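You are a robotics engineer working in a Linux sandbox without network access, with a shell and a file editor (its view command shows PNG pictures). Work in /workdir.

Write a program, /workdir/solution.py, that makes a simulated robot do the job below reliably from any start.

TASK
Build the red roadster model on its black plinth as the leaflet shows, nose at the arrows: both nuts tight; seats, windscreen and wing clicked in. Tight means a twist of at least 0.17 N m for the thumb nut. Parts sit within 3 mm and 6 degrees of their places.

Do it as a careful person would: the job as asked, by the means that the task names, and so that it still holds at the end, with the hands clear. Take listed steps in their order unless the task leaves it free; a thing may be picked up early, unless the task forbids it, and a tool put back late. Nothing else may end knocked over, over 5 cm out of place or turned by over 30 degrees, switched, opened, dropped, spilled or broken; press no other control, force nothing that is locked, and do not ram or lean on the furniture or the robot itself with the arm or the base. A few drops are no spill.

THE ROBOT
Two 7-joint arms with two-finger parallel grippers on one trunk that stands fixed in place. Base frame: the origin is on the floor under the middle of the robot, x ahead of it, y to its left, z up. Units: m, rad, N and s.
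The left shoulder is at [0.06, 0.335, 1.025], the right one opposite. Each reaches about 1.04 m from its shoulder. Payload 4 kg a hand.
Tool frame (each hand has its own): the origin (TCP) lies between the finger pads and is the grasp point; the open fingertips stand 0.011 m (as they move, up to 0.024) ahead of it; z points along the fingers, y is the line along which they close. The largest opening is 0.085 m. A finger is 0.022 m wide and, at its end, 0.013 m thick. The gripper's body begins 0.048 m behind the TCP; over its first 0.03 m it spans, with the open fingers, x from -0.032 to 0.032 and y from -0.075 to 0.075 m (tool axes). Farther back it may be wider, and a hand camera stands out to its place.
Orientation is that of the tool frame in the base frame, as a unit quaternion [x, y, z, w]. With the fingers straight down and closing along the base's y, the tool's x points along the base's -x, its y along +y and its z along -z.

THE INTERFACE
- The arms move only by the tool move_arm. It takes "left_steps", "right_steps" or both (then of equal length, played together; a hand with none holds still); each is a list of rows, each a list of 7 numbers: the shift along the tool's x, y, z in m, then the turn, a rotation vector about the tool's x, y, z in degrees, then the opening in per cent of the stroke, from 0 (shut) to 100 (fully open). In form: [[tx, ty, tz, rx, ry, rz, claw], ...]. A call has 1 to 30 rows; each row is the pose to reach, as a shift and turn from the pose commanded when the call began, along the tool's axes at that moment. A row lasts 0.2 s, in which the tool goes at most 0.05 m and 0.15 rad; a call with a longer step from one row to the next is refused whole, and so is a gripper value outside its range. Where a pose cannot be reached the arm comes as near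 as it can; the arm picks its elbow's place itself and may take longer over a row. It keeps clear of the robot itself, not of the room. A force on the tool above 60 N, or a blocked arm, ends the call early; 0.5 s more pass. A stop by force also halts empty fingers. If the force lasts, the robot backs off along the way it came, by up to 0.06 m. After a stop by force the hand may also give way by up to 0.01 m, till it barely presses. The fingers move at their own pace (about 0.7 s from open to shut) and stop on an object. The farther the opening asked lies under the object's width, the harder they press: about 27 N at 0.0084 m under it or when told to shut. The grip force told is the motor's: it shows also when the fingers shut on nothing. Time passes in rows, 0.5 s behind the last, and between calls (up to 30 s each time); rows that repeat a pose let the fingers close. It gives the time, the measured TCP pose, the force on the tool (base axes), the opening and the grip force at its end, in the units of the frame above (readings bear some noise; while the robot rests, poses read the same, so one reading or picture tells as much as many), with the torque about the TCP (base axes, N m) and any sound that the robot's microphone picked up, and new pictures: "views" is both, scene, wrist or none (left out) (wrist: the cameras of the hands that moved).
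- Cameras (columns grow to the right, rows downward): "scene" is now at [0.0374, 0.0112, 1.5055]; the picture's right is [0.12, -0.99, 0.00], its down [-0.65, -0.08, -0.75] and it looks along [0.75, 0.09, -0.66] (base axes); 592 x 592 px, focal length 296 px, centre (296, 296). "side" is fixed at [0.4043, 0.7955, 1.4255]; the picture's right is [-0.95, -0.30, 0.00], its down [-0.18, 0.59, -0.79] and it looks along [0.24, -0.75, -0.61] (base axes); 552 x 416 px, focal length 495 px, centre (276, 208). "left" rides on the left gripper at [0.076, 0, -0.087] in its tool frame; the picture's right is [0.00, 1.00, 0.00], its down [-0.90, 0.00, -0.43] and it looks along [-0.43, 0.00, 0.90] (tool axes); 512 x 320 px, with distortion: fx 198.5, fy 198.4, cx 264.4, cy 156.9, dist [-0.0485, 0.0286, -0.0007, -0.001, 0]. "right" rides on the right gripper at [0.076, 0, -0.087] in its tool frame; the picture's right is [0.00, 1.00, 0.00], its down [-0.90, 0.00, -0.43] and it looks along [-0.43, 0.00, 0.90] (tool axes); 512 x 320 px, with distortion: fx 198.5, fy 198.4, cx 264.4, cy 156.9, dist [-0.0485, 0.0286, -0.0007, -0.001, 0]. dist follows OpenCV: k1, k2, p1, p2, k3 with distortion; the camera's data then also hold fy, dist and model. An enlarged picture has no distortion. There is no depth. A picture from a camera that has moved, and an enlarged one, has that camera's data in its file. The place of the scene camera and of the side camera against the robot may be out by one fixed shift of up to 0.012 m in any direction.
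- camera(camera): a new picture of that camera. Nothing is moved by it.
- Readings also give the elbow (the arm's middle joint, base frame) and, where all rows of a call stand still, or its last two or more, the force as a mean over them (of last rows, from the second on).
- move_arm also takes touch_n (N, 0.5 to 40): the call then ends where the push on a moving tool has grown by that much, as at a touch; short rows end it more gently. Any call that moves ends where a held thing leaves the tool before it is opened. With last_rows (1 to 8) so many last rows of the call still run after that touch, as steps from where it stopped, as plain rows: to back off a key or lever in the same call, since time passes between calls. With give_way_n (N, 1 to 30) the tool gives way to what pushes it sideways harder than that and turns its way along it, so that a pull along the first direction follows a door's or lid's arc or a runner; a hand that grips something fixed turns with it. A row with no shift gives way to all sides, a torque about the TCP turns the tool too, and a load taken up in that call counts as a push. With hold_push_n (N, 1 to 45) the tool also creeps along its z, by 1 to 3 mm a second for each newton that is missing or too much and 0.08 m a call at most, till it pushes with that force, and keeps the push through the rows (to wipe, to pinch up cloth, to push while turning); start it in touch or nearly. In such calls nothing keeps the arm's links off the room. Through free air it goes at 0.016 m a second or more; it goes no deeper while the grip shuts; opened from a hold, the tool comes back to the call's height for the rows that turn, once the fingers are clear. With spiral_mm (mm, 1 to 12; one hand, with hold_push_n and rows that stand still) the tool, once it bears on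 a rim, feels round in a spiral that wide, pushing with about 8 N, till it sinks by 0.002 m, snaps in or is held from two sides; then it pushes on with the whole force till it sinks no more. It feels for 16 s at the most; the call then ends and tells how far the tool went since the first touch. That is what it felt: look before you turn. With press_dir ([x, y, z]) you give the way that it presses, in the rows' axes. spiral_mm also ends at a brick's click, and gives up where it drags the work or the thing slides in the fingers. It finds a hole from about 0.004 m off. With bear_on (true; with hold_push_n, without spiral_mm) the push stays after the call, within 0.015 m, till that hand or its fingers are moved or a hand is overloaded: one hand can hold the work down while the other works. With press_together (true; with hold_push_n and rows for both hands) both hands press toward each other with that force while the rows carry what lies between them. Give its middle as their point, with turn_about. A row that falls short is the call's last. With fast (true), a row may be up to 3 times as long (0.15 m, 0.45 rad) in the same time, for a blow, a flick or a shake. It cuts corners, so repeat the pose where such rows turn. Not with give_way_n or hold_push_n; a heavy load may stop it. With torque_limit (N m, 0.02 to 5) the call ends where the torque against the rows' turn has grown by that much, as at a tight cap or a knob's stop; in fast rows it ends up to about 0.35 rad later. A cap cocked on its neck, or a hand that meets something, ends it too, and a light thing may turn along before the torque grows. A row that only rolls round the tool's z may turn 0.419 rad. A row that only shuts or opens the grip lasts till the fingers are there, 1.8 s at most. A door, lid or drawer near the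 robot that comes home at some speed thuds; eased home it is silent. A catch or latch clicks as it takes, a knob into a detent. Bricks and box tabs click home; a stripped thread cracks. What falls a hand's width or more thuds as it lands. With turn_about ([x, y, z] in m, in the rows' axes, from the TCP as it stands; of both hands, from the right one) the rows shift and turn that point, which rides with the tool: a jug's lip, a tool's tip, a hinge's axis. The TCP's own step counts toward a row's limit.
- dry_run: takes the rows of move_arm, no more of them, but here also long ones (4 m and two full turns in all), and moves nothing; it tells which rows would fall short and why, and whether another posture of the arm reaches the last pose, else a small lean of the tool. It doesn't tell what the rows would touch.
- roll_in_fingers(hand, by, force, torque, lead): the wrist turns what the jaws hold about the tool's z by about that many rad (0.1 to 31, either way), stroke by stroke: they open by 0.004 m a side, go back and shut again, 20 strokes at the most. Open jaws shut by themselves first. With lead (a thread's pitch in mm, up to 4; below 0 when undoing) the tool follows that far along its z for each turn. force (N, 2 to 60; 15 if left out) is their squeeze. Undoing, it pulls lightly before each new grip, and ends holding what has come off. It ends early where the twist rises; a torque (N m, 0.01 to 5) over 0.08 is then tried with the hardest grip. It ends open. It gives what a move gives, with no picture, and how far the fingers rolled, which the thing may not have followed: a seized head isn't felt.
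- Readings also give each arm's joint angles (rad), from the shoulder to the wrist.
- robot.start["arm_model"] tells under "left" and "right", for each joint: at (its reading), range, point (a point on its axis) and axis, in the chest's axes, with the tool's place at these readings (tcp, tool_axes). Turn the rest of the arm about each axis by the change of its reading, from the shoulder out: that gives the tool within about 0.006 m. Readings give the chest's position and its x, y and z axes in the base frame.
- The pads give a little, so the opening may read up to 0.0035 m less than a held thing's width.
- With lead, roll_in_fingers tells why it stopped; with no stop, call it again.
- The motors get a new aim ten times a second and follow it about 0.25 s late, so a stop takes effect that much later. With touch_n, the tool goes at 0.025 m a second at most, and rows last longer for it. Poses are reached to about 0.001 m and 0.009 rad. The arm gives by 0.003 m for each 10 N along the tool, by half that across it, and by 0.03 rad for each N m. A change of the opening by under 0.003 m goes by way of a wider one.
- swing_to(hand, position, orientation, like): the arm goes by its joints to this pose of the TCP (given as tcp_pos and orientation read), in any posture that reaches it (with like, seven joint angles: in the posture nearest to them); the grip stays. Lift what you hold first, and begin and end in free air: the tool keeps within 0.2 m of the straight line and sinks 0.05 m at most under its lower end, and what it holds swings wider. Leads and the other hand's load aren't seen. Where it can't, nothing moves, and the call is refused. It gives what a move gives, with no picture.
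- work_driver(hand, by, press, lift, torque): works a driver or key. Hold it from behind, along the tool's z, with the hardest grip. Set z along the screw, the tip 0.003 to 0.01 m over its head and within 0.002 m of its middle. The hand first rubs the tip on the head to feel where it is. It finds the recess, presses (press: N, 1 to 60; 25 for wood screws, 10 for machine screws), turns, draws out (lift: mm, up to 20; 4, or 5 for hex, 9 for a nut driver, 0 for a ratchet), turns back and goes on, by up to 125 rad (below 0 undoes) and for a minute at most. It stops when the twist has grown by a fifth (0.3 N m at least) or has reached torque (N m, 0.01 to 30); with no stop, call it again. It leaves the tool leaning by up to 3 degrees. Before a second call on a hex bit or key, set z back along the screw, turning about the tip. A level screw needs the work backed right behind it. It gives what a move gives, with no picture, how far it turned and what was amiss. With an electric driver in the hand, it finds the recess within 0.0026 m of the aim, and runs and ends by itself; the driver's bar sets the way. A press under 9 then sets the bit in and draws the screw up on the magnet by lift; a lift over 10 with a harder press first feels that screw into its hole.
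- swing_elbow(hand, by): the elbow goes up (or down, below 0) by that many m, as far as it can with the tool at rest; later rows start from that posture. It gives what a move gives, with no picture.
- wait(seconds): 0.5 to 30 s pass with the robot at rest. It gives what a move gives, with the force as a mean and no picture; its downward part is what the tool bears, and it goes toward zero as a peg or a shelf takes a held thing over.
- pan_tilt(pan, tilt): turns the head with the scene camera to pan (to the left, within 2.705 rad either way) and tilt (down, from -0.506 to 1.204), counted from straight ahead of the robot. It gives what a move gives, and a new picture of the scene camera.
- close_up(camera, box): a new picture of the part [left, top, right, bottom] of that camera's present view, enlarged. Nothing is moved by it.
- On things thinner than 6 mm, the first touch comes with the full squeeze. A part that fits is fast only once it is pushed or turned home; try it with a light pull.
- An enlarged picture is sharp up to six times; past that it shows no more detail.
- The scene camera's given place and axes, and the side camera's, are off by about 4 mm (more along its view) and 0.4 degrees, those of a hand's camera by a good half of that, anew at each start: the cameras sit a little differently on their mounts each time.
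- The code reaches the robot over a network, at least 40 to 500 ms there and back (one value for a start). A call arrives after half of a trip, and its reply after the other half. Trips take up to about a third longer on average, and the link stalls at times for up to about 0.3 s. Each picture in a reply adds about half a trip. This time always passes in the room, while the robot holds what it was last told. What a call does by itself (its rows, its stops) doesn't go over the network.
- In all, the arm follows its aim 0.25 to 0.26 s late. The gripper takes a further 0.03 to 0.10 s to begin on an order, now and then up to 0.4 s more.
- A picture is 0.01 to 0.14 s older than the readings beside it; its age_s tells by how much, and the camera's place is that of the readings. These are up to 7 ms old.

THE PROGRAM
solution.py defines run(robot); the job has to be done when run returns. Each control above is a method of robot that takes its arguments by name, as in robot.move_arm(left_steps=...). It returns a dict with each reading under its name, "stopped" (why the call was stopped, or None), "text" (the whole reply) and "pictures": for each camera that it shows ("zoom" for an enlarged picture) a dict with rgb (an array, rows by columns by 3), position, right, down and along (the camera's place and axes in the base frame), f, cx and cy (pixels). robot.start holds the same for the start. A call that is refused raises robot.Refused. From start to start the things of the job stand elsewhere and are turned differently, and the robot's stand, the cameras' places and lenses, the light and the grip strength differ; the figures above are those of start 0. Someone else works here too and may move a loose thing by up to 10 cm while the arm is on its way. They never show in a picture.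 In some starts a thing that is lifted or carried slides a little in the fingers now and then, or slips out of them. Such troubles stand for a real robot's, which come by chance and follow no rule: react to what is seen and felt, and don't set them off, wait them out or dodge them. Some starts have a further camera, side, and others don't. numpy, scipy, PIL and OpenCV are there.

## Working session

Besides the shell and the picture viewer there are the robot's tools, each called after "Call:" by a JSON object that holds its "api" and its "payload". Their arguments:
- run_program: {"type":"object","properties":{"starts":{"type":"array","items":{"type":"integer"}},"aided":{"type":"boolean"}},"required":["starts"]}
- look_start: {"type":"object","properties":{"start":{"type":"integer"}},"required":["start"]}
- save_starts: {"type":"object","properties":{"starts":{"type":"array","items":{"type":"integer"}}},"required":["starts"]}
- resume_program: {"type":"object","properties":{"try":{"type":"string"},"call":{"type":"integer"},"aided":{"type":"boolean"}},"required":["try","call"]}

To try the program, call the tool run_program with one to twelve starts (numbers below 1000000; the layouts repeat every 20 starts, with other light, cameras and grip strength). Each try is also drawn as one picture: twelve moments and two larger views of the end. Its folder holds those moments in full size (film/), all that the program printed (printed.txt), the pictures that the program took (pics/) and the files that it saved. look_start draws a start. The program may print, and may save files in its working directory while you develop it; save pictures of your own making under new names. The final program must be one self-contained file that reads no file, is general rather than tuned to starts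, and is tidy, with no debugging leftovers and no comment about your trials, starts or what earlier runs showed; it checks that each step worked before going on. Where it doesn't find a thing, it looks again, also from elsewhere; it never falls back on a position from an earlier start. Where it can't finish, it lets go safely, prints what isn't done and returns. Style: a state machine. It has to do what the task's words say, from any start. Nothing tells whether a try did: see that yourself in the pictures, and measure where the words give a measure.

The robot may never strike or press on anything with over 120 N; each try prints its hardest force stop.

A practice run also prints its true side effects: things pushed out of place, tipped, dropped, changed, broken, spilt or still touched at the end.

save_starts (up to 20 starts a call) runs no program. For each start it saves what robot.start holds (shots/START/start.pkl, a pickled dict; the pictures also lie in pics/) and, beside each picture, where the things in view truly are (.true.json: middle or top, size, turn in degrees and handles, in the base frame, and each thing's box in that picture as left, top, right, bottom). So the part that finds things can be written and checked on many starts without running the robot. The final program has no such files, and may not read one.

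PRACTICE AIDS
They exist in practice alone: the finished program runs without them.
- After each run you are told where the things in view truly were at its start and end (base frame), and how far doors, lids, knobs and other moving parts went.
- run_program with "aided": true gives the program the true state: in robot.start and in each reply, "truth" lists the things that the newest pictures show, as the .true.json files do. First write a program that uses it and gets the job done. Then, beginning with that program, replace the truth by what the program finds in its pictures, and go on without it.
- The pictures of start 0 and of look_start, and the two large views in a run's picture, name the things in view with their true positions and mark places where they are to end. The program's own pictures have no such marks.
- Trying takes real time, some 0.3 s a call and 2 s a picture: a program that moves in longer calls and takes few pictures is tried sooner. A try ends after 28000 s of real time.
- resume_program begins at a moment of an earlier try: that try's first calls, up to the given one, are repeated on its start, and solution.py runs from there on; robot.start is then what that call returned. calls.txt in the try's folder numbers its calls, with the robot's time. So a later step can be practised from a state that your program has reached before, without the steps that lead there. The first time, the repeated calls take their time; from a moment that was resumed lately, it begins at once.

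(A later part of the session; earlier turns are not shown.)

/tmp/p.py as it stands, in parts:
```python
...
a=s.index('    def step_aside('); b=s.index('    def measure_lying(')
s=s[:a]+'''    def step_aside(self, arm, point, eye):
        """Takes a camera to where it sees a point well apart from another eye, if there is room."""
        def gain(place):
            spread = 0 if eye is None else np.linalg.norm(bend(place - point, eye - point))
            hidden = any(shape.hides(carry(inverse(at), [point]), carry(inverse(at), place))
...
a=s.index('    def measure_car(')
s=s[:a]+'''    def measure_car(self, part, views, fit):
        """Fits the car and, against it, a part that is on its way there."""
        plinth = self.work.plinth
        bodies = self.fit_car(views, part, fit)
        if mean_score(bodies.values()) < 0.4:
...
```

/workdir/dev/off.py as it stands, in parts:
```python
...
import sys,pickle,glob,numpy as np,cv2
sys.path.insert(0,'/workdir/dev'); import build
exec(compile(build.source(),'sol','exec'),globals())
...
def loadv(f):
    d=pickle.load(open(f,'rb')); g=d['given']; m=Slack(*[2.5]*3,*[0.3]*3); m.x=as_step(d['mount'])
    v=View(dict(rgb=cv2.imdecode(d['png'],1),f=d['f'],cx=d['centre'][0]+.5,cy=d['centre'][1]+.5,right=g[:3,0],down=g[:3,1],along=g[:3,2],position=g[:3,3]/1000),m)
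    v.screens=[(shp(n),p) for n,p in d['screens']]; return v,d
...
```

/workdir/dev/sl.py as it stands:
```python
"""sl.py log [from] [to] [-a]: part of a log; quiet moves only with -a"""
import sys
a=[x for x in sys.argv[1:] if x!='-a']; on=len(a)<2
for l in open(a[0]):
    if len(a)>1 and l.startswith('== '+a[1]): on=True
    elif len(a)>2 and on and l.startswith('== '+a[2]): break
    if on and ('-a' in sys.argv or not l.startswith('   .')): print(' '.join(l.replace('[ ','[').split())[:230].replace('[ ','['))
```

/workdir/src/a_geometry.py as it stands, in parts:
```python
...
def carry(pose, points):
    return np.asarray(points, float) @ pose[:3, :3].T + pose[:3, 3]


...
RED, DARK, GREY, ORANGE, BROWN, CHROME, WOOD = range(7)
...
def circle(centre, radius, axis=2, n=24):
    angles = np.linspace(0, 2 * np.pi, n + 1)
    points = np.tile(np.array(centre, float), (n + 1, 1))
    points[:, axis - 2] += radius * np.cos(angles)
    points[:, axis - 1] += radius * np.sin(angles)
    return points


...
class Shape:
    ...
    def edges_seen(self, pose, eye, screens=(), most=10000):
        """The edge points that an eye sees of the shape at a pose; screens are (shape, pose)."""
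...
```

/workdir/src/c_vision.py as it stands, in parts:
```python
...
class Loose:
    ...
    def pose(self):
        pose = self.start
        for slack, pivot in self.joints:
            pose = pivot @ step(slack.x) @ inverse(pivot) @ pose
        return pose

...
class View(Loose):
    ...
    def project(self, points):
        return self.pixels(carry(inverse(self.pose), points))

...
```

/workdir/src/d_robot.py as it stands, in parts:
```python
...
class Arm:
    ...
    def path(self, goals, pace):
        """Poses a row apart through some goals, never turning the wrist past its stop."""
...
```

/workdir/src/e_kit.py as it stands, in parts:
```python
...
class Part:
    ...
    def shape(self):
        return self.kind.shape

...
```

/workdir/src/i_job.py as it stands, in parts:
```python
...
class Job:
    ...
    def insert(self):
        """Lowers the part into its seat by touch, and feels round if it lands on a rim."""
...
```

View /tmp/a.png

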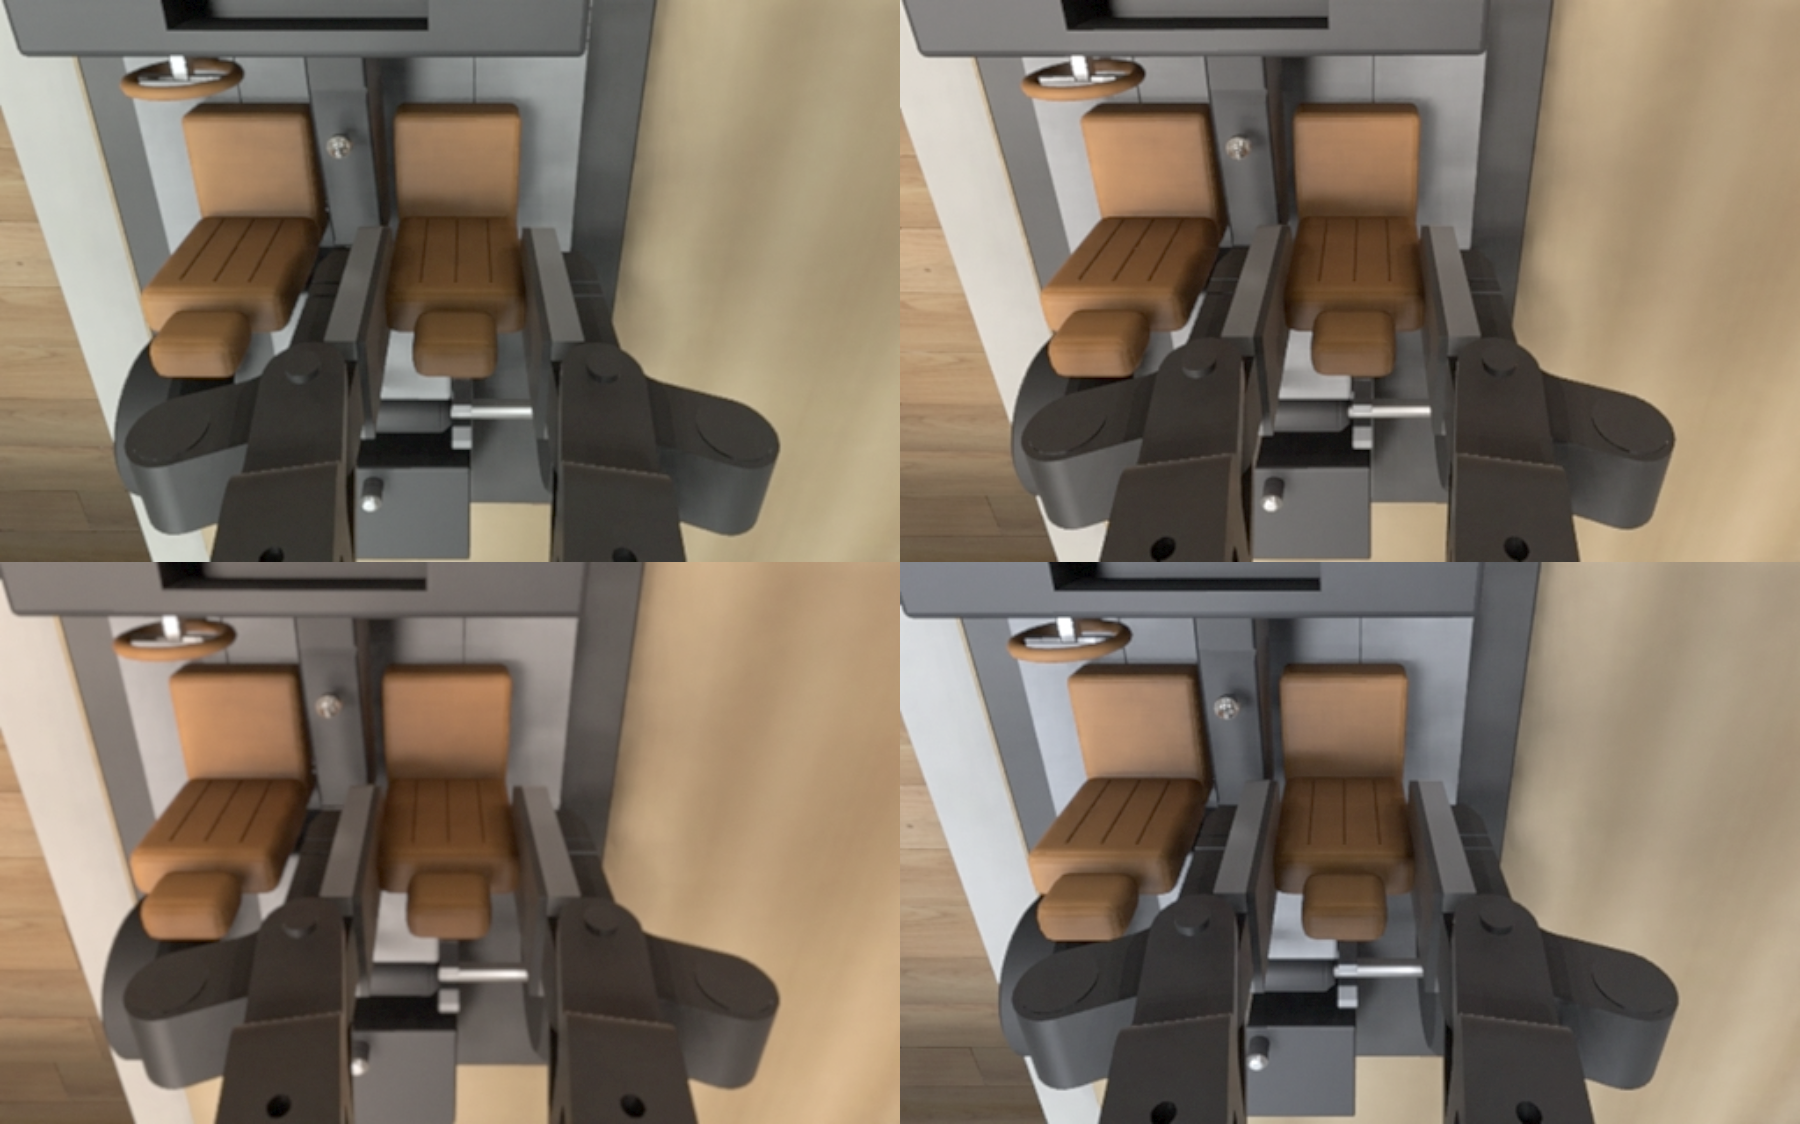

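```bash
cd /workdir && python3 - <<'EOF'
import sys; sys.path.insert(0,'/workdir/dev')
from off import *
ims=[]
for f in ['runs/016_start101/f058_right_seat_release_0.pkl']+sorted(glob.glob('runs/016_start10[247]/*right_seat_release_0.pkl')):
    v,d=loadv(f); print(f,v.rgb.shape,v.pose[:3,3])
    im=((v.rgb/255.)**0.6*255).astype(np.uint8); k=900/im.shape[1]
    im=cv2.resize(im,None,fx=k,fy=k,interpolation=cv2.INTER_CUBIC)
    for s,p in v.screens:
        if s.solids[0].colour==DARK and len(s.solids)==8 and s not in SHAPES.values():
            e=s.edges_seen(p,v.pose[:3,3],v.screens)
            for q in v.project(carry(p,e.points)): cv2.circle(im,tuple(int(a) for a in (q+.5)*k),1,(0,255,0),-1)
    ims.append(im)
h=max(i.shape[0] for i in ims); ims=[np.pad(i,((0,h-i.shape[0]),(0,0),(0,0))) for i in ims]
cv2.imwrite('/tmp/a.png',np.vstack([np.hstack(ims[:2]),np.hstack(ims[2:4])])[...,::-1])
EOF
```

```text
runs/016_start101/f058_right_seat_release_0.pkl (320, 512, 3) [760.41 261.56 951.12]
runs/016_start102/f057_right_seat_release_0.pkl (320, 512, 3) [758.63 255.77 944.56]
runs/016_start104/f053_right_seat_release_0.pkl (320, 512, 3) [757.46 255.62 946.88]
runs/016_start107/f053_right_seat_release_0.pkl (320, 512, 3) [756.12 256.07 947.53]
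```

View /tmp/a.png

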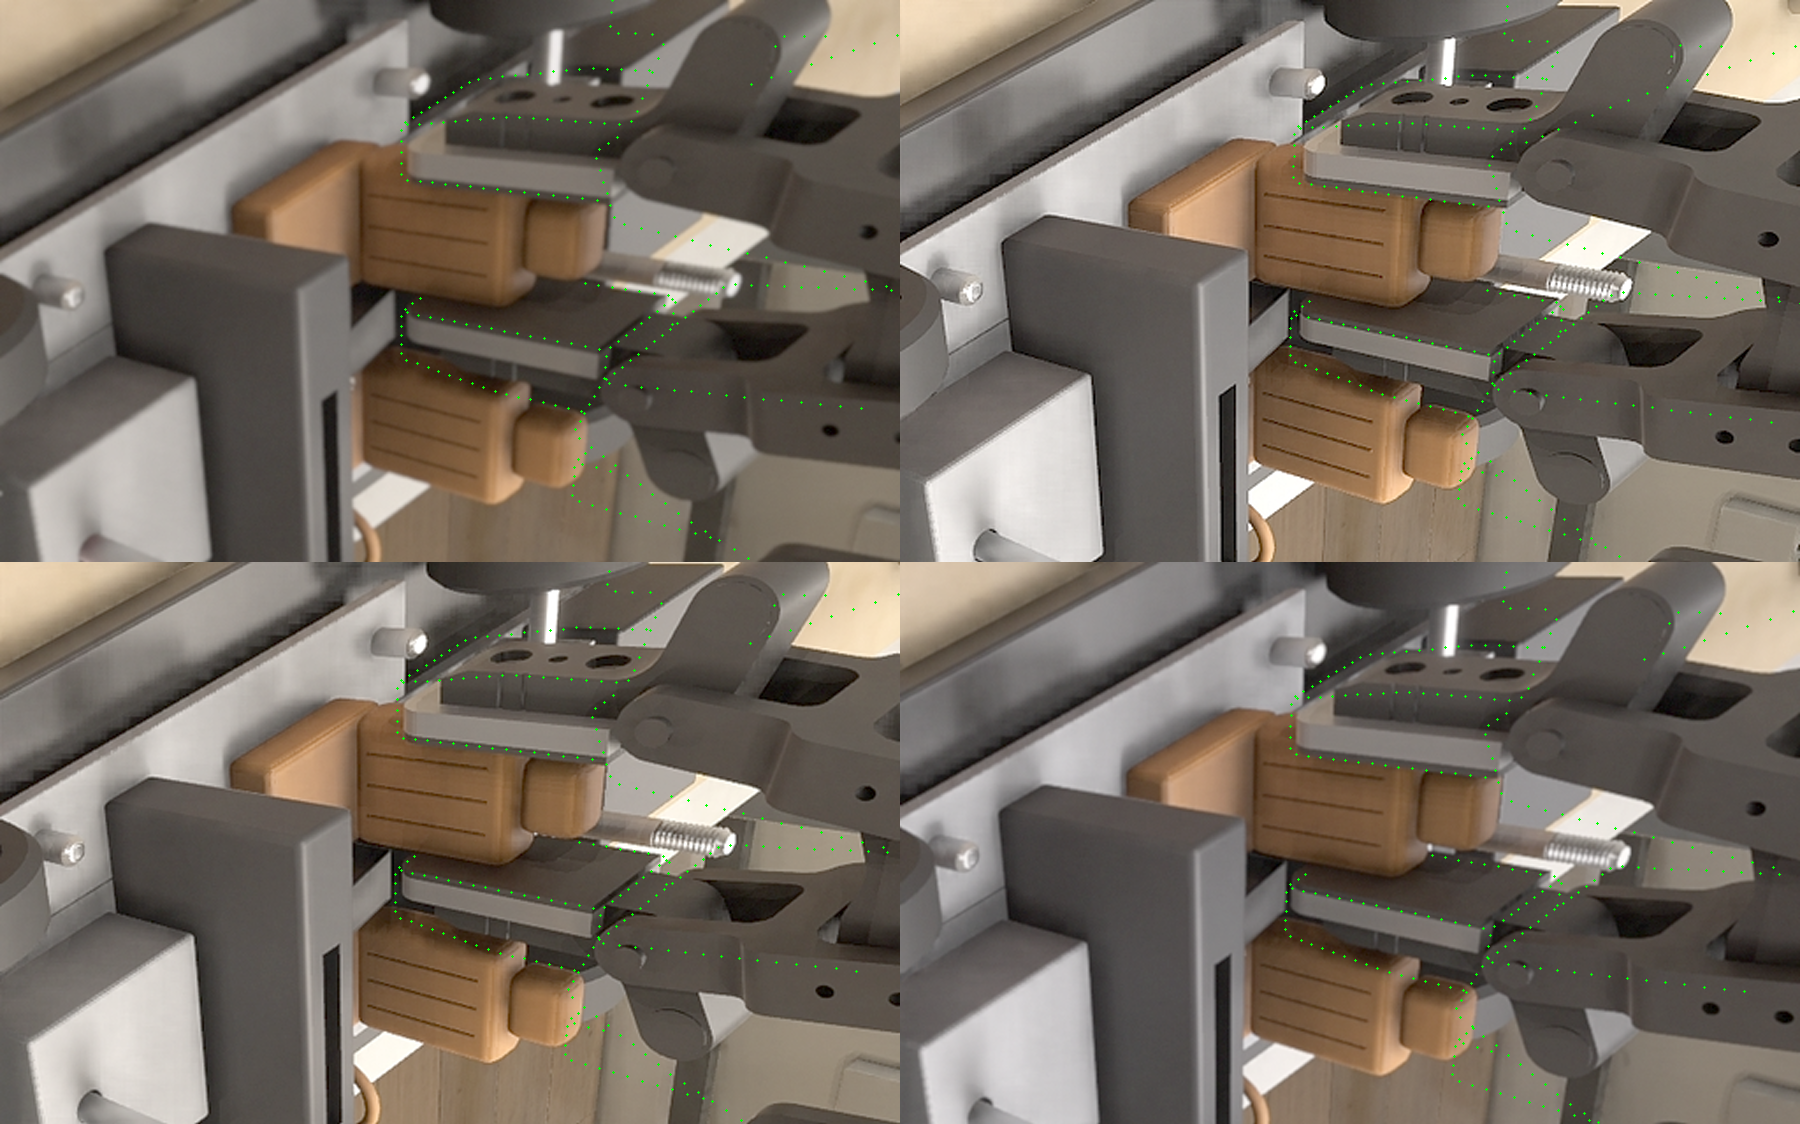

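```bash
cd /workdir && for d in runs/017_start1*; do echo $d; grep -A400 "^== left seat -> APP" $d/log.txt | grep -m2 -A2 "> release" | grep "#.* [rl] " | cut -c1-140; done
```

```text
runs/017_start108
   .#241 r  [573.1   9.  818.6] F [0.3 0.  0.7] M [-0.01, -0.01, -0.02] open 34.8 
    #242 r touch_n=8 [573.6   9.2 853.5] F [ 0.6 -0.2 -0.1] M [0.02, 0.01, -0.01] open 34.8 
   .#263 r  [621.3  10.  818.1] F [-0.2 -0.3 -0.1] M [0.01, 0.01, 0.01] open 34.7 
    #264 r touch_n=8 [622.   10.  853.2] F [-0.6  0.3  0.3] M [0.02, -0.01, 0.0] open 34.7 
runs/017_start109
   .#265 r  [572.9  13.2 818.1] F [ 0.1  0.2 -0.3] M [-0.01, -0.02, -0.01] open 34.8 
    #266 r touch_n=8 [573.6  13.6 853.6] F [-0.6  0.2 -0.6] M [-0.04, -0.01, -0.02] open 34.8 
   .#287 r  [621.2  11.4 815. ] F [ 0.5  0.  -0.1] M [-0.02, 0.01, -0.01] open 35.2 
    #288 r touch_n=8 [621.3  11.5 850.3] F [-0.2  0.4  0. ] M [-0.01, -0.04, 0.0] open 35.2 
runs/017_start110
   .#245 r  [574.    9.7 819.8] F [-0.1 -0.4  0.1] M [-0.02, 0.0, 0.03] open 33.7 
    #246 r touch_n=8 [573.6   9.6 855. ] F [0.  0.2 0.3] M [0.02, -0.02, 0.01] open 33.7 
   .#267 r  [622.1   9.3 820.3] F [-0.1  0.   0.3] M [0.02, 0.0, 0.0] open 34.2 
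    #268 r touch_n=8 [621.3  10.2 856.2] F [ 0.3 -0.5  0. ] M [-0.03, 0.0, -0.01] open 34.2 
runs/017_start111
   .#245 r  [573.8   8.6 818.3] F [-0.1 -0.2  0.1] M [-0.01, 0.03, -0.01] open 34.7 
    #246 r touch_n=8 [574.2   7.8 850.4] F [-0.3  0.2  0.2] M [-0.01, -0.02, 0.0] open 34.7 
   .#267 r  [621.7   9.4 819.4] F [ 0.6  0.3 -1. ] M [0.01, -0.01, -0.01] open 33.9 
    #268 r touch_n=8 [621.7   8.9 851.9] F [ 0.7 -0.2 -0.7] M [0.01, -0.01, 0.06] open 33.9 
runs/017_start112
   .#238 r  [573.1   9.6 818.4] F [ 0.5 -0.4  0.2] M [-0.03, 0.02, -0.02] open 35.0 
    #239 r touch_n=8 [573.    9.1 851.5] F [-0.9  0.7  0.6] M [0.01, 0.05, 0.01] open 35.0 
   .#260 r  [620.9   9.6 818.1] F [ 0.   0.7 -0.2] M [0.01, 0.02, 0.03] open 34.7 
    #261 r touch_n=8 [621.4   9.8 854.2] F [ 0.2 -1.  -0.8] M [0.01, -0.02, -0.01] open 34.7 
runs/017_start113
   .#247 r  [573.2   8.8 818. ] F [ 0.1 -0.1 -1.1] M [0.02, 0.03, 0.0] open 34.9 
    #248 r touch_n=8 [573.9   9.2 853.2] F [0.3 0.4 0.3] M [0.0, 0.01, 0.04] open 34.9 
   .#268 r  [621.3   9.9 817.6] F [ 0.1  0.5 -0.5] M [-0.04, 0.02, 0.01] open 34.8 
    #269 r touch_n=8 [620.8  10.  850.4] F [ 0.5 -0.9 -0.4] M [-0.01, -0.01, 0.03] open 34.8 
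runs/017_start114
   .#274 r  [573.4  10.3 818.6] F [-1.6 -0.5 -0.4] M [0.01, 0.01, -0.01] open 34.1 
    #275 r touch_n=8 [574.7   9.4 853.6] F [-0.3 -1.5 -0.4] M [0.02, 0.01, 0.01] open 34.1 
   .#296 r  [620.9  10.7 815.8] F [-0.4  0.5  0.6] M [-0.02, 0.03, -0.01] open 34.1 
    #297 r touch_n=8 [622.   10.2 851.7] F [0.4 0.4 0. ] M [0.01, 0.04, 0.03] open 34.1 
runs/017_start115
   .#250 r  [574.6  10.  819.4] F [ 0.2 -0.3  0.7] M [-0.01, 0.03, -0.04] open 35.0 
    #251 r touch_n=8 [574.7   9.6 854.4] F [0.1 0.  0. ] M [-0.01, -0.02, 0.02] open 35.0 
   .#272 r  [622.5  11.6 818.2] F [ 0.6  0.1 -0.1] M [-0.02, 0.01, 0.02] open 34.0 
    #273 r touch_n=8 [622.4  11.8 854.4] F [ 0.2  0.  -0.1] M [0.0, 0.01, -0.02] open 34.0 
runs/017_start116
   .#279 r  [574.2  11.4 818.6] F [0.  0.5 0.1] M [0.01, 0.0, 0.0] open 34.5 
    #280 r touch_n=8 [573.4  11.5 853.6] F [-0.1 -0.9 -0.3] M [0.02, -0.03, 0.01] open 34.5 
    #302 r  [621.9  11.  816.3] F [ 0.2 -0.2  0. ] M [-0.02, 0.0, -0.01] open 34.9  heard: pop
    #303 r touch_n=8 [622.3  10.4 851.6] F [-0.1 -0.9 -0.1] M [0.01, 0.01, 0.01] open 34.9 
runs/017_start117
   .#271 r  [574.   11.3 818.7] F [0.9 0.3 0.4] M [0.04, 0.01, -0.03] open 34.9 
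    #272 r touch_n=8 [574.5  11.3 853.4] F [-0.5 -0.1  1. ] M [0.0, 0.02, -0.02] open 34.9 
   .#293 r  [622.1  10.7 818.7] F [ 0.7  0.1 -1. ] M [0.04, -0.03, 0.04] open 34.6 
    #294 r touch_n=8 [621.8  10.9 854.1] F [0.1 0.1 0.1] M [-0.02, 0.0, 0.01] open 34.6 
runs/017_start118
   .#275 r  [573.8   9.8 819.3] F [0.2 0.4 0.7] M [-0.03, 0.0, -0.01] open 34.9 
    #276 r touch_n=8 [574.1  10.  854.6] F [-0.2  0.2  0.1] M [0.02, 0.0, -0.05] open 34.9 
   .#297 r  [622.3  10.5 815.6] F [-0.7 -0.5 -0.8] M [0.01, -0.01, 0.0] open 34.8 
    #298 r touch_n=8 [622.2  10.2 851.1] F [-0.8 -0.6  0. ] M [0.01, -0.02, 0.02] open 34.8 
runs/017_start119
   .#243 r  [573.2  10.9 818.8] F [-0.5 -0.5  0.1] M [0.01, 0.04, 0.0] open 34.6 
    #244 r touch_n=8 [572.8  10.9 854.5] F [-0.7 -0.2 -0.7] M [-0.01, -0.01, -0.03] open 34.6 
   .#265 r  [620.8  10.1 818.1] F [0.5 0.1 0.9] M [0.0, -0.01, 0.0] open 35.0 
    #266 r touch_n=8 [620.7  10.1 853.1] F [-0.5 -0.3  0.3] M [-0.02, -0.02, 0.01] open 35.0 
```

```bash
cd /workdir && python3 dev/stats.py 'runs/017_*' | cut -c1-220; grep -E '^[a-z][a-z ]+: ' runs/017_*/log.txt | grep -v start116; grep -c "NO VANTAGE" runs/017_*/log.txt; grep -h "LOW car" runs/017_start1{08,09,10,11,12,13,14,15,17,18,19}/log.txt | sort | uniq -c; grep -h "whole car" runs/017_*/log.txt | cut -c1-420
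```

```text
floor pan       12/12 gap [-0.19 -0.53  0.08] sd [0.39 0.39 0.14] check [ 0.22 -0.39 -0.04  0.12 -0.11  0.  ] min 0.38 0.65 0.66 0.71
front wheel set 12/12 gap [-0.35 -0.84  0.3 ] sd [0.33 0.28 0.23] check [-0.1  -0.38  0.27 -0.01 -2.69  0.18] min 0.83 0.77 0.70 0.74
rear wheel set  12/12 gap [-0.46 -0.85  0.39] sd [0.25 0.54 0.17] check [-0.1  -0.54  0.34  0.01 -1.73 -0.04] min 0.86 0.81 0.69 0.72
dashboard       12/12 gap [ 0.41 -0.32 -0.03] sd [0.56 0.64 0.19] check [ 0.26  0.07 -0.1   0.08  0.02 -0.08] min 0.83 0.82 0.79 0.87
centre console  12/12 gap [ 0.09 -0.56 -0.18] sd [0.24 0.46 0.2 ] check [-0.15 -0.21  0.22  0.15 -0.55  0.02] min 0.85 0.76 0.66 0.75
      stops 114:5.4(0.1,0.0) 115:6.0(0.3,-1.1)
left seat       12/12 gap [-0.16 -0.18  0.28] sd [0.15 0.17 0.15] check [ 0.06 -0.1   0.34  0.17 -0.21 -0.3 ] min 0.88 0.84 0.84
right seat      13/13 gap [-0.03  0.07  0.2 ] sd [0.2  0.27 0.1 ] check [-0.05  0.06  0.29  0.18 -0.07 -0.14] min 0.82 0.50 0.85
bonnet          11/11 gap [ 0.38 -0.1  -0.37] sd [0.31 0.51 0.14] check [ 0.16 -0.2  -0.12 -0.22  0.18 -0.03] min 0.21 0.80 0.75 0.79
rear deck       11/11 gap [-0.08  0.07 -0.09] sd [0.34 0.35 0.28] check [ 0.1   0.17 -0.02 -0.13 -0.26  0.02] min 0.82 0.81 0.80 0.81
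      stops 111:5.4(-0.3,-0.5) 114:5.1(0.2,-1.0)
front nut       11/11 gap [-0.04 -0.27  6.56] sd [0.32 0.35 0.18] check [-0.16 -0.01  3.44  0.23  1.12 -0.16] min 0.01 0.72 0.76 0.68
rear nut        11/11 gap [-0.46  0.02  5.94] sd [0.51 0.36 1.5 ] check [-0.41 -0.04  3.29  0.07  1.15  0.05] min 0.71 0.77 0.71 0.68
      stops 114:10.6(1.0,0.6)
left flank      11/11 gap [ 0.26  0.18 -0.14] sd [0.37 0.37 0.56] check [ 0.38  1.74 -0.93  1.84  0.13  0.01] min 0.74 0.60 0.58 0.68
right flank     12/12 gap [ 0.01 -0.64 -0.24] sd [0.78 0.19 0.19] check [-0.18 -1.66 -1.68 -2.12 -0.24  0.05] min 0.62 0.67 0.61 0.61
      stops 108:7.8(0.5,-0.2) 113:8.6(1.0,-0.2) 117:6.9(1.0,-0.1)
windscreen      11/11 gap [-0.1  -0.28 -0.02] sd [0.3  0.28 0.19] check [ 0.26 -0.2  -0.01  0.05  1.06 -0.13] min 0.80 0.69 0.76
wing            11/11 gap [0.05 0.41 0.17] sd [0.41 0.87 0.23] check [-0.03  0.06 -0.07 -0.18  0.16  0.19] min 0.85 0.83 0.87
      stops 109:10.9(0.3,-0.4) 114:1.7(0.1,0.2) 115:11.0(0.5,0.6)
roll hoop       12/12 gap [0.06 0.31 0.18] sd [0.56 1.3  0.48] check [-0.26  0.26  0.42 -0.61  0.22 -0.05] min 0.59 0.65 0.74 0.75
      stops 108:3.1(0.6,-0.5) 113:5.1(0.2,0.0)
runs/017_start108/log.txt:front nut: it isn't where it was
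runs/017_start109/log.txt:front wheel set: the fingers don't hold it
runs/017_start111/log.txt:windscreen: the fingers don't get to it
runs/017_start111/log.txt:roll hoop: it isn't in its seat
runs/017_start112/log.txt:right flank: it isn't in its seat
runs/017_start112/log.txt:windscreen: the fingers don't get to it
runs/017_start112/log.txt:roll hoop: it has left the fingers
runs/017_start114/log.txt:rear wheel set: it has left the fingers
runs/017_start114/log.txt:bonnet: it isn't where it was
runs/017_start115/log.txt:bonnet: it has left the fingers
runs/017_start117/log.txt:floor pan: it isn't where it was
runs/017_start117/log.txt:right flank: it has left the fingers
runs/017_start118/log.txt:dashboard: it has left the fingers
runs/017_start119/log.txt:windscreen: the fingers don't get to it
runs/017_start108/log.txt:0
runs/017_start109/log.txt:0
runs/017_start110/log.txt:0
runs/017_start111/log.txt:0
runs/017_start112/log.txt:0
runs/017_start113/log.txt:0
runs/017_start114/log.txt:0
runs/017_start115/log.txt:0
runs/017_start116/log.txt:0
runs/017_start117/log.txt:0
runs/017_start118/log.txt:0
runs/017_start119/log.txt:0
    whole car ['plinth 0.81/589', 'floor pan 0.00/0', 'front wheel set 0.76/56', 'rear wheel set 0.62/57', 'dashboard 0.82/366', 'centre console 0.77/276', 'left seat 0.75/308', 'right seat 0.82/272', 'bonnet 0.79/524', 'rear deck 0.82/441', 'front nut 0.78/328', 'rear nut 0.83/322', 'left flank 0.77/610', 'right flank 0.76/592', 'windscreen 0.74/601', 'wing 0.91/461', 'roll hoop 0.84/253']
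    whole car ['plinth 0.79/602', 'floor pan 0.00/0', 'front wheel set 0.73/58', 'rear wheel set 0.62/58', 'dashboard 0.81/371', 'centre console 0.77/268', 'left seat 0.74/306', 'right seat 0.79/286', 'bonnet 0.75/502', 'rear deck 0.76/434', 'front nut 0.72/320', 'rear nut 0.76/322', 'left flank 0.71/623', 'right flank 0.72/607', 'windscreen 0.65/608', 'wing 0.88/458', 'roll hoop 0.82/253']
    whole car ['plinth 0.80/675', 'floor pan 0.00/0', 'front wheel set 0.58/68', 'rear wheel set 0.67/68', 'dashboard 0.83/194', 'centre console 0.80/268', 'left seat 0.85/299', 'right seat 0.85/316', 'bonnet 0.86/492', 'rear deck 0.85/413', 'front nut 0.80/328', 'rear nut 0.81/325', 'left flank 0.78/635', 'right flank 0.81/614', 'windscreen 0.71/646', 'wing 0.90/544', 'roll hoop 0.87/245']
    whole car ['plinth 0.83/666', 'floor pan 0.32/6', 'front wheel set 0.61/69', 'rear wheel set 0.62/70', 'dashboard 0.83/211', 'centre console 0.80/271', 'left seat 0.84/304', 'right seat 0.86/318', 'bonnet 0.84/467', 'rear deck 0.75/392', 'front nut 0.83/328', 'rear nut 0.78/322', 'left flank 0.72/660', 'right flank 0.80/597', 'windscreen 0.70/646', 'wing 0.90/538', 'roll hoop 0.85/249']
    whole car ['plinth 0.82/551', 'floor pan 0.00/0', 'front wheel set 0.68/56', 'rear wheel set 0.64/57', 'dashboard 0.81/363', 'centre console 0.78/269', 'left seat 0.78/312', 'right seat 0.82/275', 'bonnet 0.74/498', 'rear deck 0.82/378', 'front nut 0.75/328', 'rear nut 0.78/322', 'left flank 0.77/627', 'right flank 0.74/580', 'windscreen 0.72/601', 'wing 0.91/450', 'roll hoop 0.84/250']
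    whole car ['plinth 0.79/703', 'floor pan 0.11/11', 'front wheel set 0.62/69', 'rear wheel set 0.58/67', 'dashboard 0.80/192', 'centre console 0.81/257', 'left seat 0.80/297', 'right seat 0.82/315', 'bonnet 0.71/531', 'rear deck 0.68/414', 'front nut 0.76/328', 'rear nut 0.78/322', 'left flank 0.77/613', 'right flank 0.74/522', 'windscreen 0.65/646', 'wing 0.89/543', 'roll hoop 0.85/245']
    whole car ['plinth 0.81/559', 'floor pan 0.00/0', 'front wheel set 0.61/54', 'rear wheel set 0.45/56', 'dashboard 0.76/388', 'centre console 0.75/267', 'left seat 0.68/318', 'right seat 0.80/270', 'bonnet 0.75/497', 'rear deck 0.82/440', 'front nut 0.71/325', 'rear nut 0.76/322', 'left flank 0.71/627', 'right flank 0.72/585', 'windscreen 0.70/601', 'wing 0.89/448', 'roll hoop 0.82/255']
    whole car ['plinth 0.82/634', 'floor pan 0.00/0', 'front wheel set 0.59/68', 'rear wheel set 0.66/70', 'dashboard 0.86/208', 'centre console 0.81/268', 'left seat 0.84/306', 'right seat 0.87/317', 'bonnet 0.88/491', 'rear deck 0.77/402', 'front nut 0.79/328', 'rear nut 0.82/322', 'left flank 0.78/685', 'right flank 0.79/609', 'windscreen 0.70/646', 'wing 0.91/533', 'roll hoop 0.85/249']
    whole car ['plinth 0.83/759', 'floor pan 0.00/0', 'front wheel set 0.73/62', 'rear wheel set 0.64/66', 'dashboard 0.83/316', 'centre console 0.75/306', 'left seat 0.80/317', 'right seat 0.85/343', 'bonnet 0.83/501', 'rear deck 0.83/444', 'front nut 0.80/322', 'rear nut 0.81/322', 'left flank 0.75/648', 'right flank 0.78/610', 'windscreen 0.67/649', 'wing 0.90/496', 'roll hoop 0.87/238']
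    whole car ['plinth 0.81/696', 'floor pan 0.14/10', 'front wheel set 0.56/67', 'rear wheel set 0.47/66', 'dashboard 0.79/185', 'centre console 0.76/270', 'left seat 0.79/301', 'right seat 0.82/323', 'bonnet 0.82/397', 'rear deck 0.84/412', 'front nut 0.79/328', 'rear nut 0.78/322', 'left flank 0.75/637', 'right flank 0.80/600', 'windscreen 0.67/646', 'wing 0.91/543', 'roll hoop 0.84/244']
    whole car ['plinth 0.81/692', 'floor pan 0.02/25', 'front wheel set 0.68/69', 'rear wheel set 0.56/70', 'dashboard 0.79/206', 'centre console 0.81/267', 'left seat 0.85/306', 'right seat 0.87/317', 'bonnet 0.75/527', 'rear deck 0.77/415', 'front nut 0.76/328', 'rear nut 0.80/322', 'left flank 0.78/645', 'right flank 0.76/600', 'windscreen 0.67/646', 'wing 0.90/539', 'roll hoop 0.84/258']
```

```bash
cd /workdir && for s in 111 112 119 110; do echo "#### $s"; python3 dev/sl.py runs/017_start$s/log.txt windscreen wing | cut -c1-230 | grep -v "^f.*\(check\|bring\)" | head -36; done
```

```text
#### 111
== windscreen -> APPROACH 2665s real
grasp right cost 2.17 (-7.25, 0, 13) play 5.5 cant -10 lean [32. -0. 0.] [37. -0. 0.]
> approach #495 0s 2665s real
f103_windscreen_approach windscreen 0.84/719 moved [-0.68 -0.56 -0.26 0.19 0.08 -0.03]
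f104_windscreen_approach windscreen 0.28/658 moved [12.4 -1.22 0.01 0.16 4.18 0.08]
> pick #502 0s 2698s real
#504 r touch_n=6 [734.3 -263.9 793.1] F [-0.3 -0.4 -0.3] M [-0.02, -0.05, 0.01] open 9.8 stopped in row 14 (right hand): TOUCH
windscreen: the fingers don't get to it
> recover #504 1396s 2702s real
#505 r [734.5 -263.4 794.6] F [0.4 2.2 2.2] M [-0.06, 0.01, 0.01] open 14.7
#506 r touch_n=8 [733.9 -283. 824.1] F [-0.3 -0.3 0.1] M [0.04, -0.01, 0.02] open 15.1
== windscreen -> SEARCH 2707s real
> search #508 1402s 2707s real
stock: missing [] changed [('windscreen', [733.0, -247.0, 766.0], 90)]
f105_windscreen_search windscreen 0.00/0 moved [-0. 0. -0. 0. 0. 0.]
f106_windscreen_search windscreen 0.85/647 moved [732.78 -239.68 758.19 4.49 -4.8 89.8 ]
== windscreen -> APPROACH 2782s real
grasp right cost 2.17 (-7.25, 0, 13) play 5.5 cant -10 lean [33. -0. 0.] [37. -0. 0.]
> approach #522 0s 2782s real
f107_windscreen_approach windscreen 0.84/701 moved [-0.16 0.13 0.17 0.31 0.84 0.06]
f108_windscreen_approach windscreen 0.18/656 moved [9.6 -2.57 0.11 -0.1 -10.58 -5.3 ]
> pick #528 0s 2820s real
#530 r touch_n=6 [733.2 -262. 790.1] F [0.4 -0.5 0.8] M [-0.03, -0.01, -0.02] open 10.6
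#531 r [733.3 -258.4 792.1] F [-0.4 3.5 2.4] M [0.23, 0.0, -0.01] open 2.1
#532 r touch_n=20 [733.1 -260.2 814.8] F [0.5 -0.2 0.7] M [-0.01, 0.01, -0.02] open 2.1
> bring #532 1461s 2829s real
car moved [-0.18 -0.43 0.16] vs target [0.06 -0.05 25.52 0.16 -0.6 0.41] off 0.6 mean 0.76 low []
> insert #538 0s 2872s real
#540 r touch_n=5 [598.1 44.4 858.7] F [-0.5 -0.9 -0.6] M [0.0, -0.01, 0.0] open 2.1 gap [-0.07 -0.24 12.44 -0.28 -0.09 -0.1 ]
#541 r touch_n=5 [598.6 44.3 846. ] F [-1.2 -0.4 0.6] M [-0.02, -0.06, -0.01] open 2.1 gap [-0.11 -0.59 -0.21 0.09 -0.24 -0.1 ] heard: snap stopped in row 17 (right hand): TOUCH
> click #541 1487s 2882s real
> release #541 1487s 2882s real
#543 r touch_n=8 [599. 24.3 875.2] F [0.4 0.8 0.5] M [0.02, -0.02, -0.01] open 8.1
> check #545 1493s 2886s real
car moved [-0.16 0.39 -0.1 ] vs target [0.26 -0.28 0.04 0.13 0.95 -0.28] off 1.0 mean 0.76 low ['plinth 0.51/67']
== windscreen -> CHOOSE 2918s real
#### 112
== windscreen -> APPROACH 2895s real
grasp right cost 1.89 (-10.25, 0, 17) play 5.5 cant -7 lean [35. -0. 0.] [37. -0. 0.]
> approach #528 0s 2895s real
f111_windscreen_approach windscreen 0.82/690 moved [-0.78 -0.06 -0.33 0.01 0.37 -0.03]
f112_windscreen_approach windscreen 0.26/663 moved [13.62 -1.24 -0.08 0.32 -0.14 -0.8 ]
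> pick #535 0s 2927s real
#537 r touch_n=6 [734.2 -267.1 795.9] F [0.5 0.1 3.8] M [-0.17, 0.01, 0.01] open 10.1
#538 r touch_n=6 [734.2 -267. 795.9] F [-0.3 -1.1 4.1] M [-0.15, 0.02, -0.02] open 10.1
windscreen: the fingers don't get to it
> recover #538 1519s 2934s real
#539 r [734.2 -266.9 797. ] F [-0.1 0.8 3.2] M [-0.11, -0.01, -0.04] open 16.0
#540 r touch_n=8 [733.2 -287. 821.8] F [-0.2 -0.2 0.4] M [0.03, 0.01, 0.0] open 16.0
== windscreen -> SEARCH 2942s real
> search #542 1527s 2942s real
f113_windscreen_search roll hoop 0.64/156 moved [0.75 0.71 -0.01 0.07 -2.84 1.97]
stock: missing [] changed [('windscreen', [734.0, -247.0, 766.0], 90)]
f114_windscreen_search windscreen 0.00/0 moved [0. 0. -0. 0. -0. 0.]
f115_windscreen_search windscreen 0.85/704 moved [732.91 -239.47 758.54 5.16 -5.57 89.88]
== windscreen -> APPROACH 3014s real
grasp right cost 2.18 (-7.25, 0, 13) play 5.5 cant -10 lean [34. -0. 0.] [37. -0. 0.]
> approach #556 0s 3014s real
f116_windscreen_approach windscreen 0.80/755 moved [-0.31 0.25 0.27 0.28 1.66 0.03]
f117_windscreen_approach windscreen 0.20/664 moved [13.56 -0.35 0.54 0.09 -8.8 1.97]
> pick #562 0s 3050s real
#564 r touch_n=6 [732.5 -262.2 790.3] F [0.1 0.5 0. ] M [-0.01, -0.02, 0.03] open 10.0
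#565 r [732.5 -258.5 791.9] F [-0.5 3.9 1.6] M [0.24, 0.04, -0.01] open 2.0
#566 r touch_n=20 [732.5 -261.1 814.9] F [0. -0.2 -0.8] M [-0.01, -0.04, 0.01] open 2.0
> bring #566 1585s 3059s real
car moved [0.19 -0.39 0.04] vs target [2.25 -2.07 22.76 0.41 -0.69 -0. ] off 3.1 mean 0.76 low []
> insert #572 0s 3101s real
#574 r touch_n=5 [595.2 43.1 862.6] F [-0.2 -0.3 0.5] M [0.0, 0.01, -0.01] open 2.0 gap [0.34 0.28 12.96 -0.06 0.25 -0.04]
#575 r touch_n=5 [595.9 42.8 849.9] F [0.6 0.2 0. ] M [0.01, 0.03, -0.01] open 2.0 gap [0.05 -0.45 0.27 -0.06 0.25 -0.04] heard: snap stopped in row 18 (right hand): TOUCH
> click #575 1612s 3111s real
> release #575 1612s 3111s real
#577 r touch_n=8 [595.8 22.7 877.7] F [0.3 0. 0.3] M [0.01, 0.0, -0.01] open 7.7
> check #579 1620s 3115s real
#### 119
== windscreen -> APPROACH 2547s real
grasp right cost 2.18 (-7.25, 0, 13) play 5.5 cant -10 lean [32. 0. -0.] [37. -0. 0.]
> approach #490 0s 2547s real
f103_windscreen_approach windscreen 0.81/756 moved [-0.89 0.77 0.36 0.14 0.3 0.01]
f104_windscreen_approach windscreen 0.26/663 moved [13.71 -0.1 0.05 0.21 -1.6 -0.14]
> pick #497 0s 2578s real
#499 r touch_n=6 [733.7 -263.8 793.3] F [-0.3 0.8 5.4] M [-0.17, -0.02, 0.02] open 10.0
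#500 r touch_n=6 [733.7 -263.8 793.3] F [0.3 0. 4.1] M [-0.18, 0.01, -0.02] open 10.0
windscreen: the fingers don't get to it
> recover #500 1329s 2584s real
#501 r [733.7 -262.9 794. ] F [-0.3 2. 1.7] M [-0.12, 0.01, 0.01] open 15.0
#502 r touch_n=8 [732.4 -281.9 820.8] F [0.2 0.7 0.2] M [-0.05, 0.0, -0.01] open 15.1
== windscreen -> SEARCH 2591s real
> search #504 1335s 2591s real
stock: missing [] changed [('windscreen', [733.0, -247.0, 766.0], 90)]
f105_windscreen_search windscreen 0.00/0 moved [0. 0. 0. 0. -0. 0.]
f106_windscreen_search windscreen 0.83/704 moved [732.45 -239.08 758.25 5.11 -5.64 89.93]
== windscreen -> APPROACH 2673s real
grasp right cost 2.17 (-7.25, 0, 13) play 5.5 cant -10 lean [34. -0. 0.] [37. -0. 0.]
> approach #518 0s 2673s real
f107_windscreen_approach windscreen 0.82/719 moved [-0.26 0.1 0.67 0.34 1.49 -0.07]
f108_windscreen_approach windscreen 0.19/699 moved [1.74 -1.87 0.01 0.04 -3.32 0.13]
> pick #524 0s 2703s real
#526 r touch_n=6 [731.9 -262.6 790.1] F [-0.8 0.6 1.1] M [-0.02, -0.03, -0.02] open 10.1
#527 r [731.8 -259.3 792. ] F [0.4 5. 2.4] M [0.27, -0.01, -0.02] open 2.4
#528 r touch_n=20 [732.7 -261.8 813.8] F [-0.8 -1.1 0.3] M [-0.05, 0.0, 0.01] open 1.8
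> bring #528 1388s 2712s real
car moved [-0.12 -0.13 0.11] vs target [0.98 -1.88 26.22 0.56 -0.53 -0.25] off 2.3 mean 0.78 low []
> insert #534 0s 2761s real
#536 r touch_n=5 [596. 45. 858.3] F [-0.2 -1.1 0. ] M [-0.01, 0.01, 0.02] open 1.8 gap [0.08 -0.89 12.25 0.05 -0.06 -0.17]
#537 r touch_n=5 [594.9 44.8 846.2] F [-0.1 0.3 0.5] M [-0.03, 0.03, 0.02] open 1.8 gap [-0.16 0.23 0.14 0.2 -0.06 -0.25] heard: snap stopped in row 17 (right hand): TOUCH
> click #537 1413s 2770s real
> release #537 1413s 2770s real
#539 r touch_n=8 [596.1 24.3 873.5] F [-0.7 -0.3 -0.4] M [0.02, 0.0, 0.01] open 8.1
> check #541 1420s 2773s real
car moved [0.08 0.18 0.11] vs target [0.28 -0.03 -0.11 0.11 1.19 -0.08] off 1.0 mean 0.79 low []
#### 110
== windscreen -> APPROACH 2731s real
grasp right cost 1.89 (-10.25, 0, 17) play 5.5 cant -7 lean [35. -0. 0.] [37. 0. -0.]
> approach #494 0s 2731s real
f103_windscreen_approach windscreen 0.84/688 moved [-0.76 0.13 0.26 0.13 0.06 -0.08]
f104_windscreen_approach windscreen 0.18/651 moved [11.63 -3.86 -0.17 0.15 -5.47 -8.84]
> pick #501 0s 2765s real
#503 r touch_n=6 [732.4 -266.4 796.3] F [0.7 -0.1 2.6] M [-0.13, -0.02, 0.01] open 9.5
#504 r touch_n=6 [732.9 -266.4 796.3] F [0.2 -0.3 3. ] M [-0.12, 0.0, -0.04] open 9.5
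#505 r [732.2 -264.5 795.8] F [0. 1.7 2.8] M [0.17, 0.01, -0.04] open 1.9
#506 r touch_n=20 [732.8 -265.6 819.4] F [-0.1 0.4 1. ] M [0.02, 0.02, 0.0] open 1.9
> bring #506 1385s 2776s real
car moved [-0.36 0.16 0.16] vs target [1.04 -0.61 23.76 -0.19 -0.23 0.13] off 1.3 mean 0.79 low []
> insert #514 0s 2830s real
#516 r touch_n=5 [596.7 41.1 863.8] F [0.4 0.3 0.2] M [0.0, 0.0, 0.03] open 1.9 gap [-0.78 -0.33 12.66 -0.19 -0.23 0.13]
#517 r touch_n=5 [597.3 42.2 850.9] F [-1.5 -2.1 3.8] M [0.0, -0.1, 0.0] open 1.9 gap [0.3 -0.79 -0.24 0.06 -0.23 0.09] heard: snap
> click #517 1415s 2841s real
> release #517 1415s 2841s real
#519 r touch_n=8 [597.1 22. 877. ] F [0.2 0. 0.3] M [-0.02, -0.02, 0.0] open 7.9
> check #521 1422s 2845s real
car moved [-0.22 -0.18 0.15] vs target [0.27 0.06 -0.01 -0.11 1.09 -0.19] off 1.0 mean 0.77 low []
== windscreen -> CHOOSE 2877s real
```

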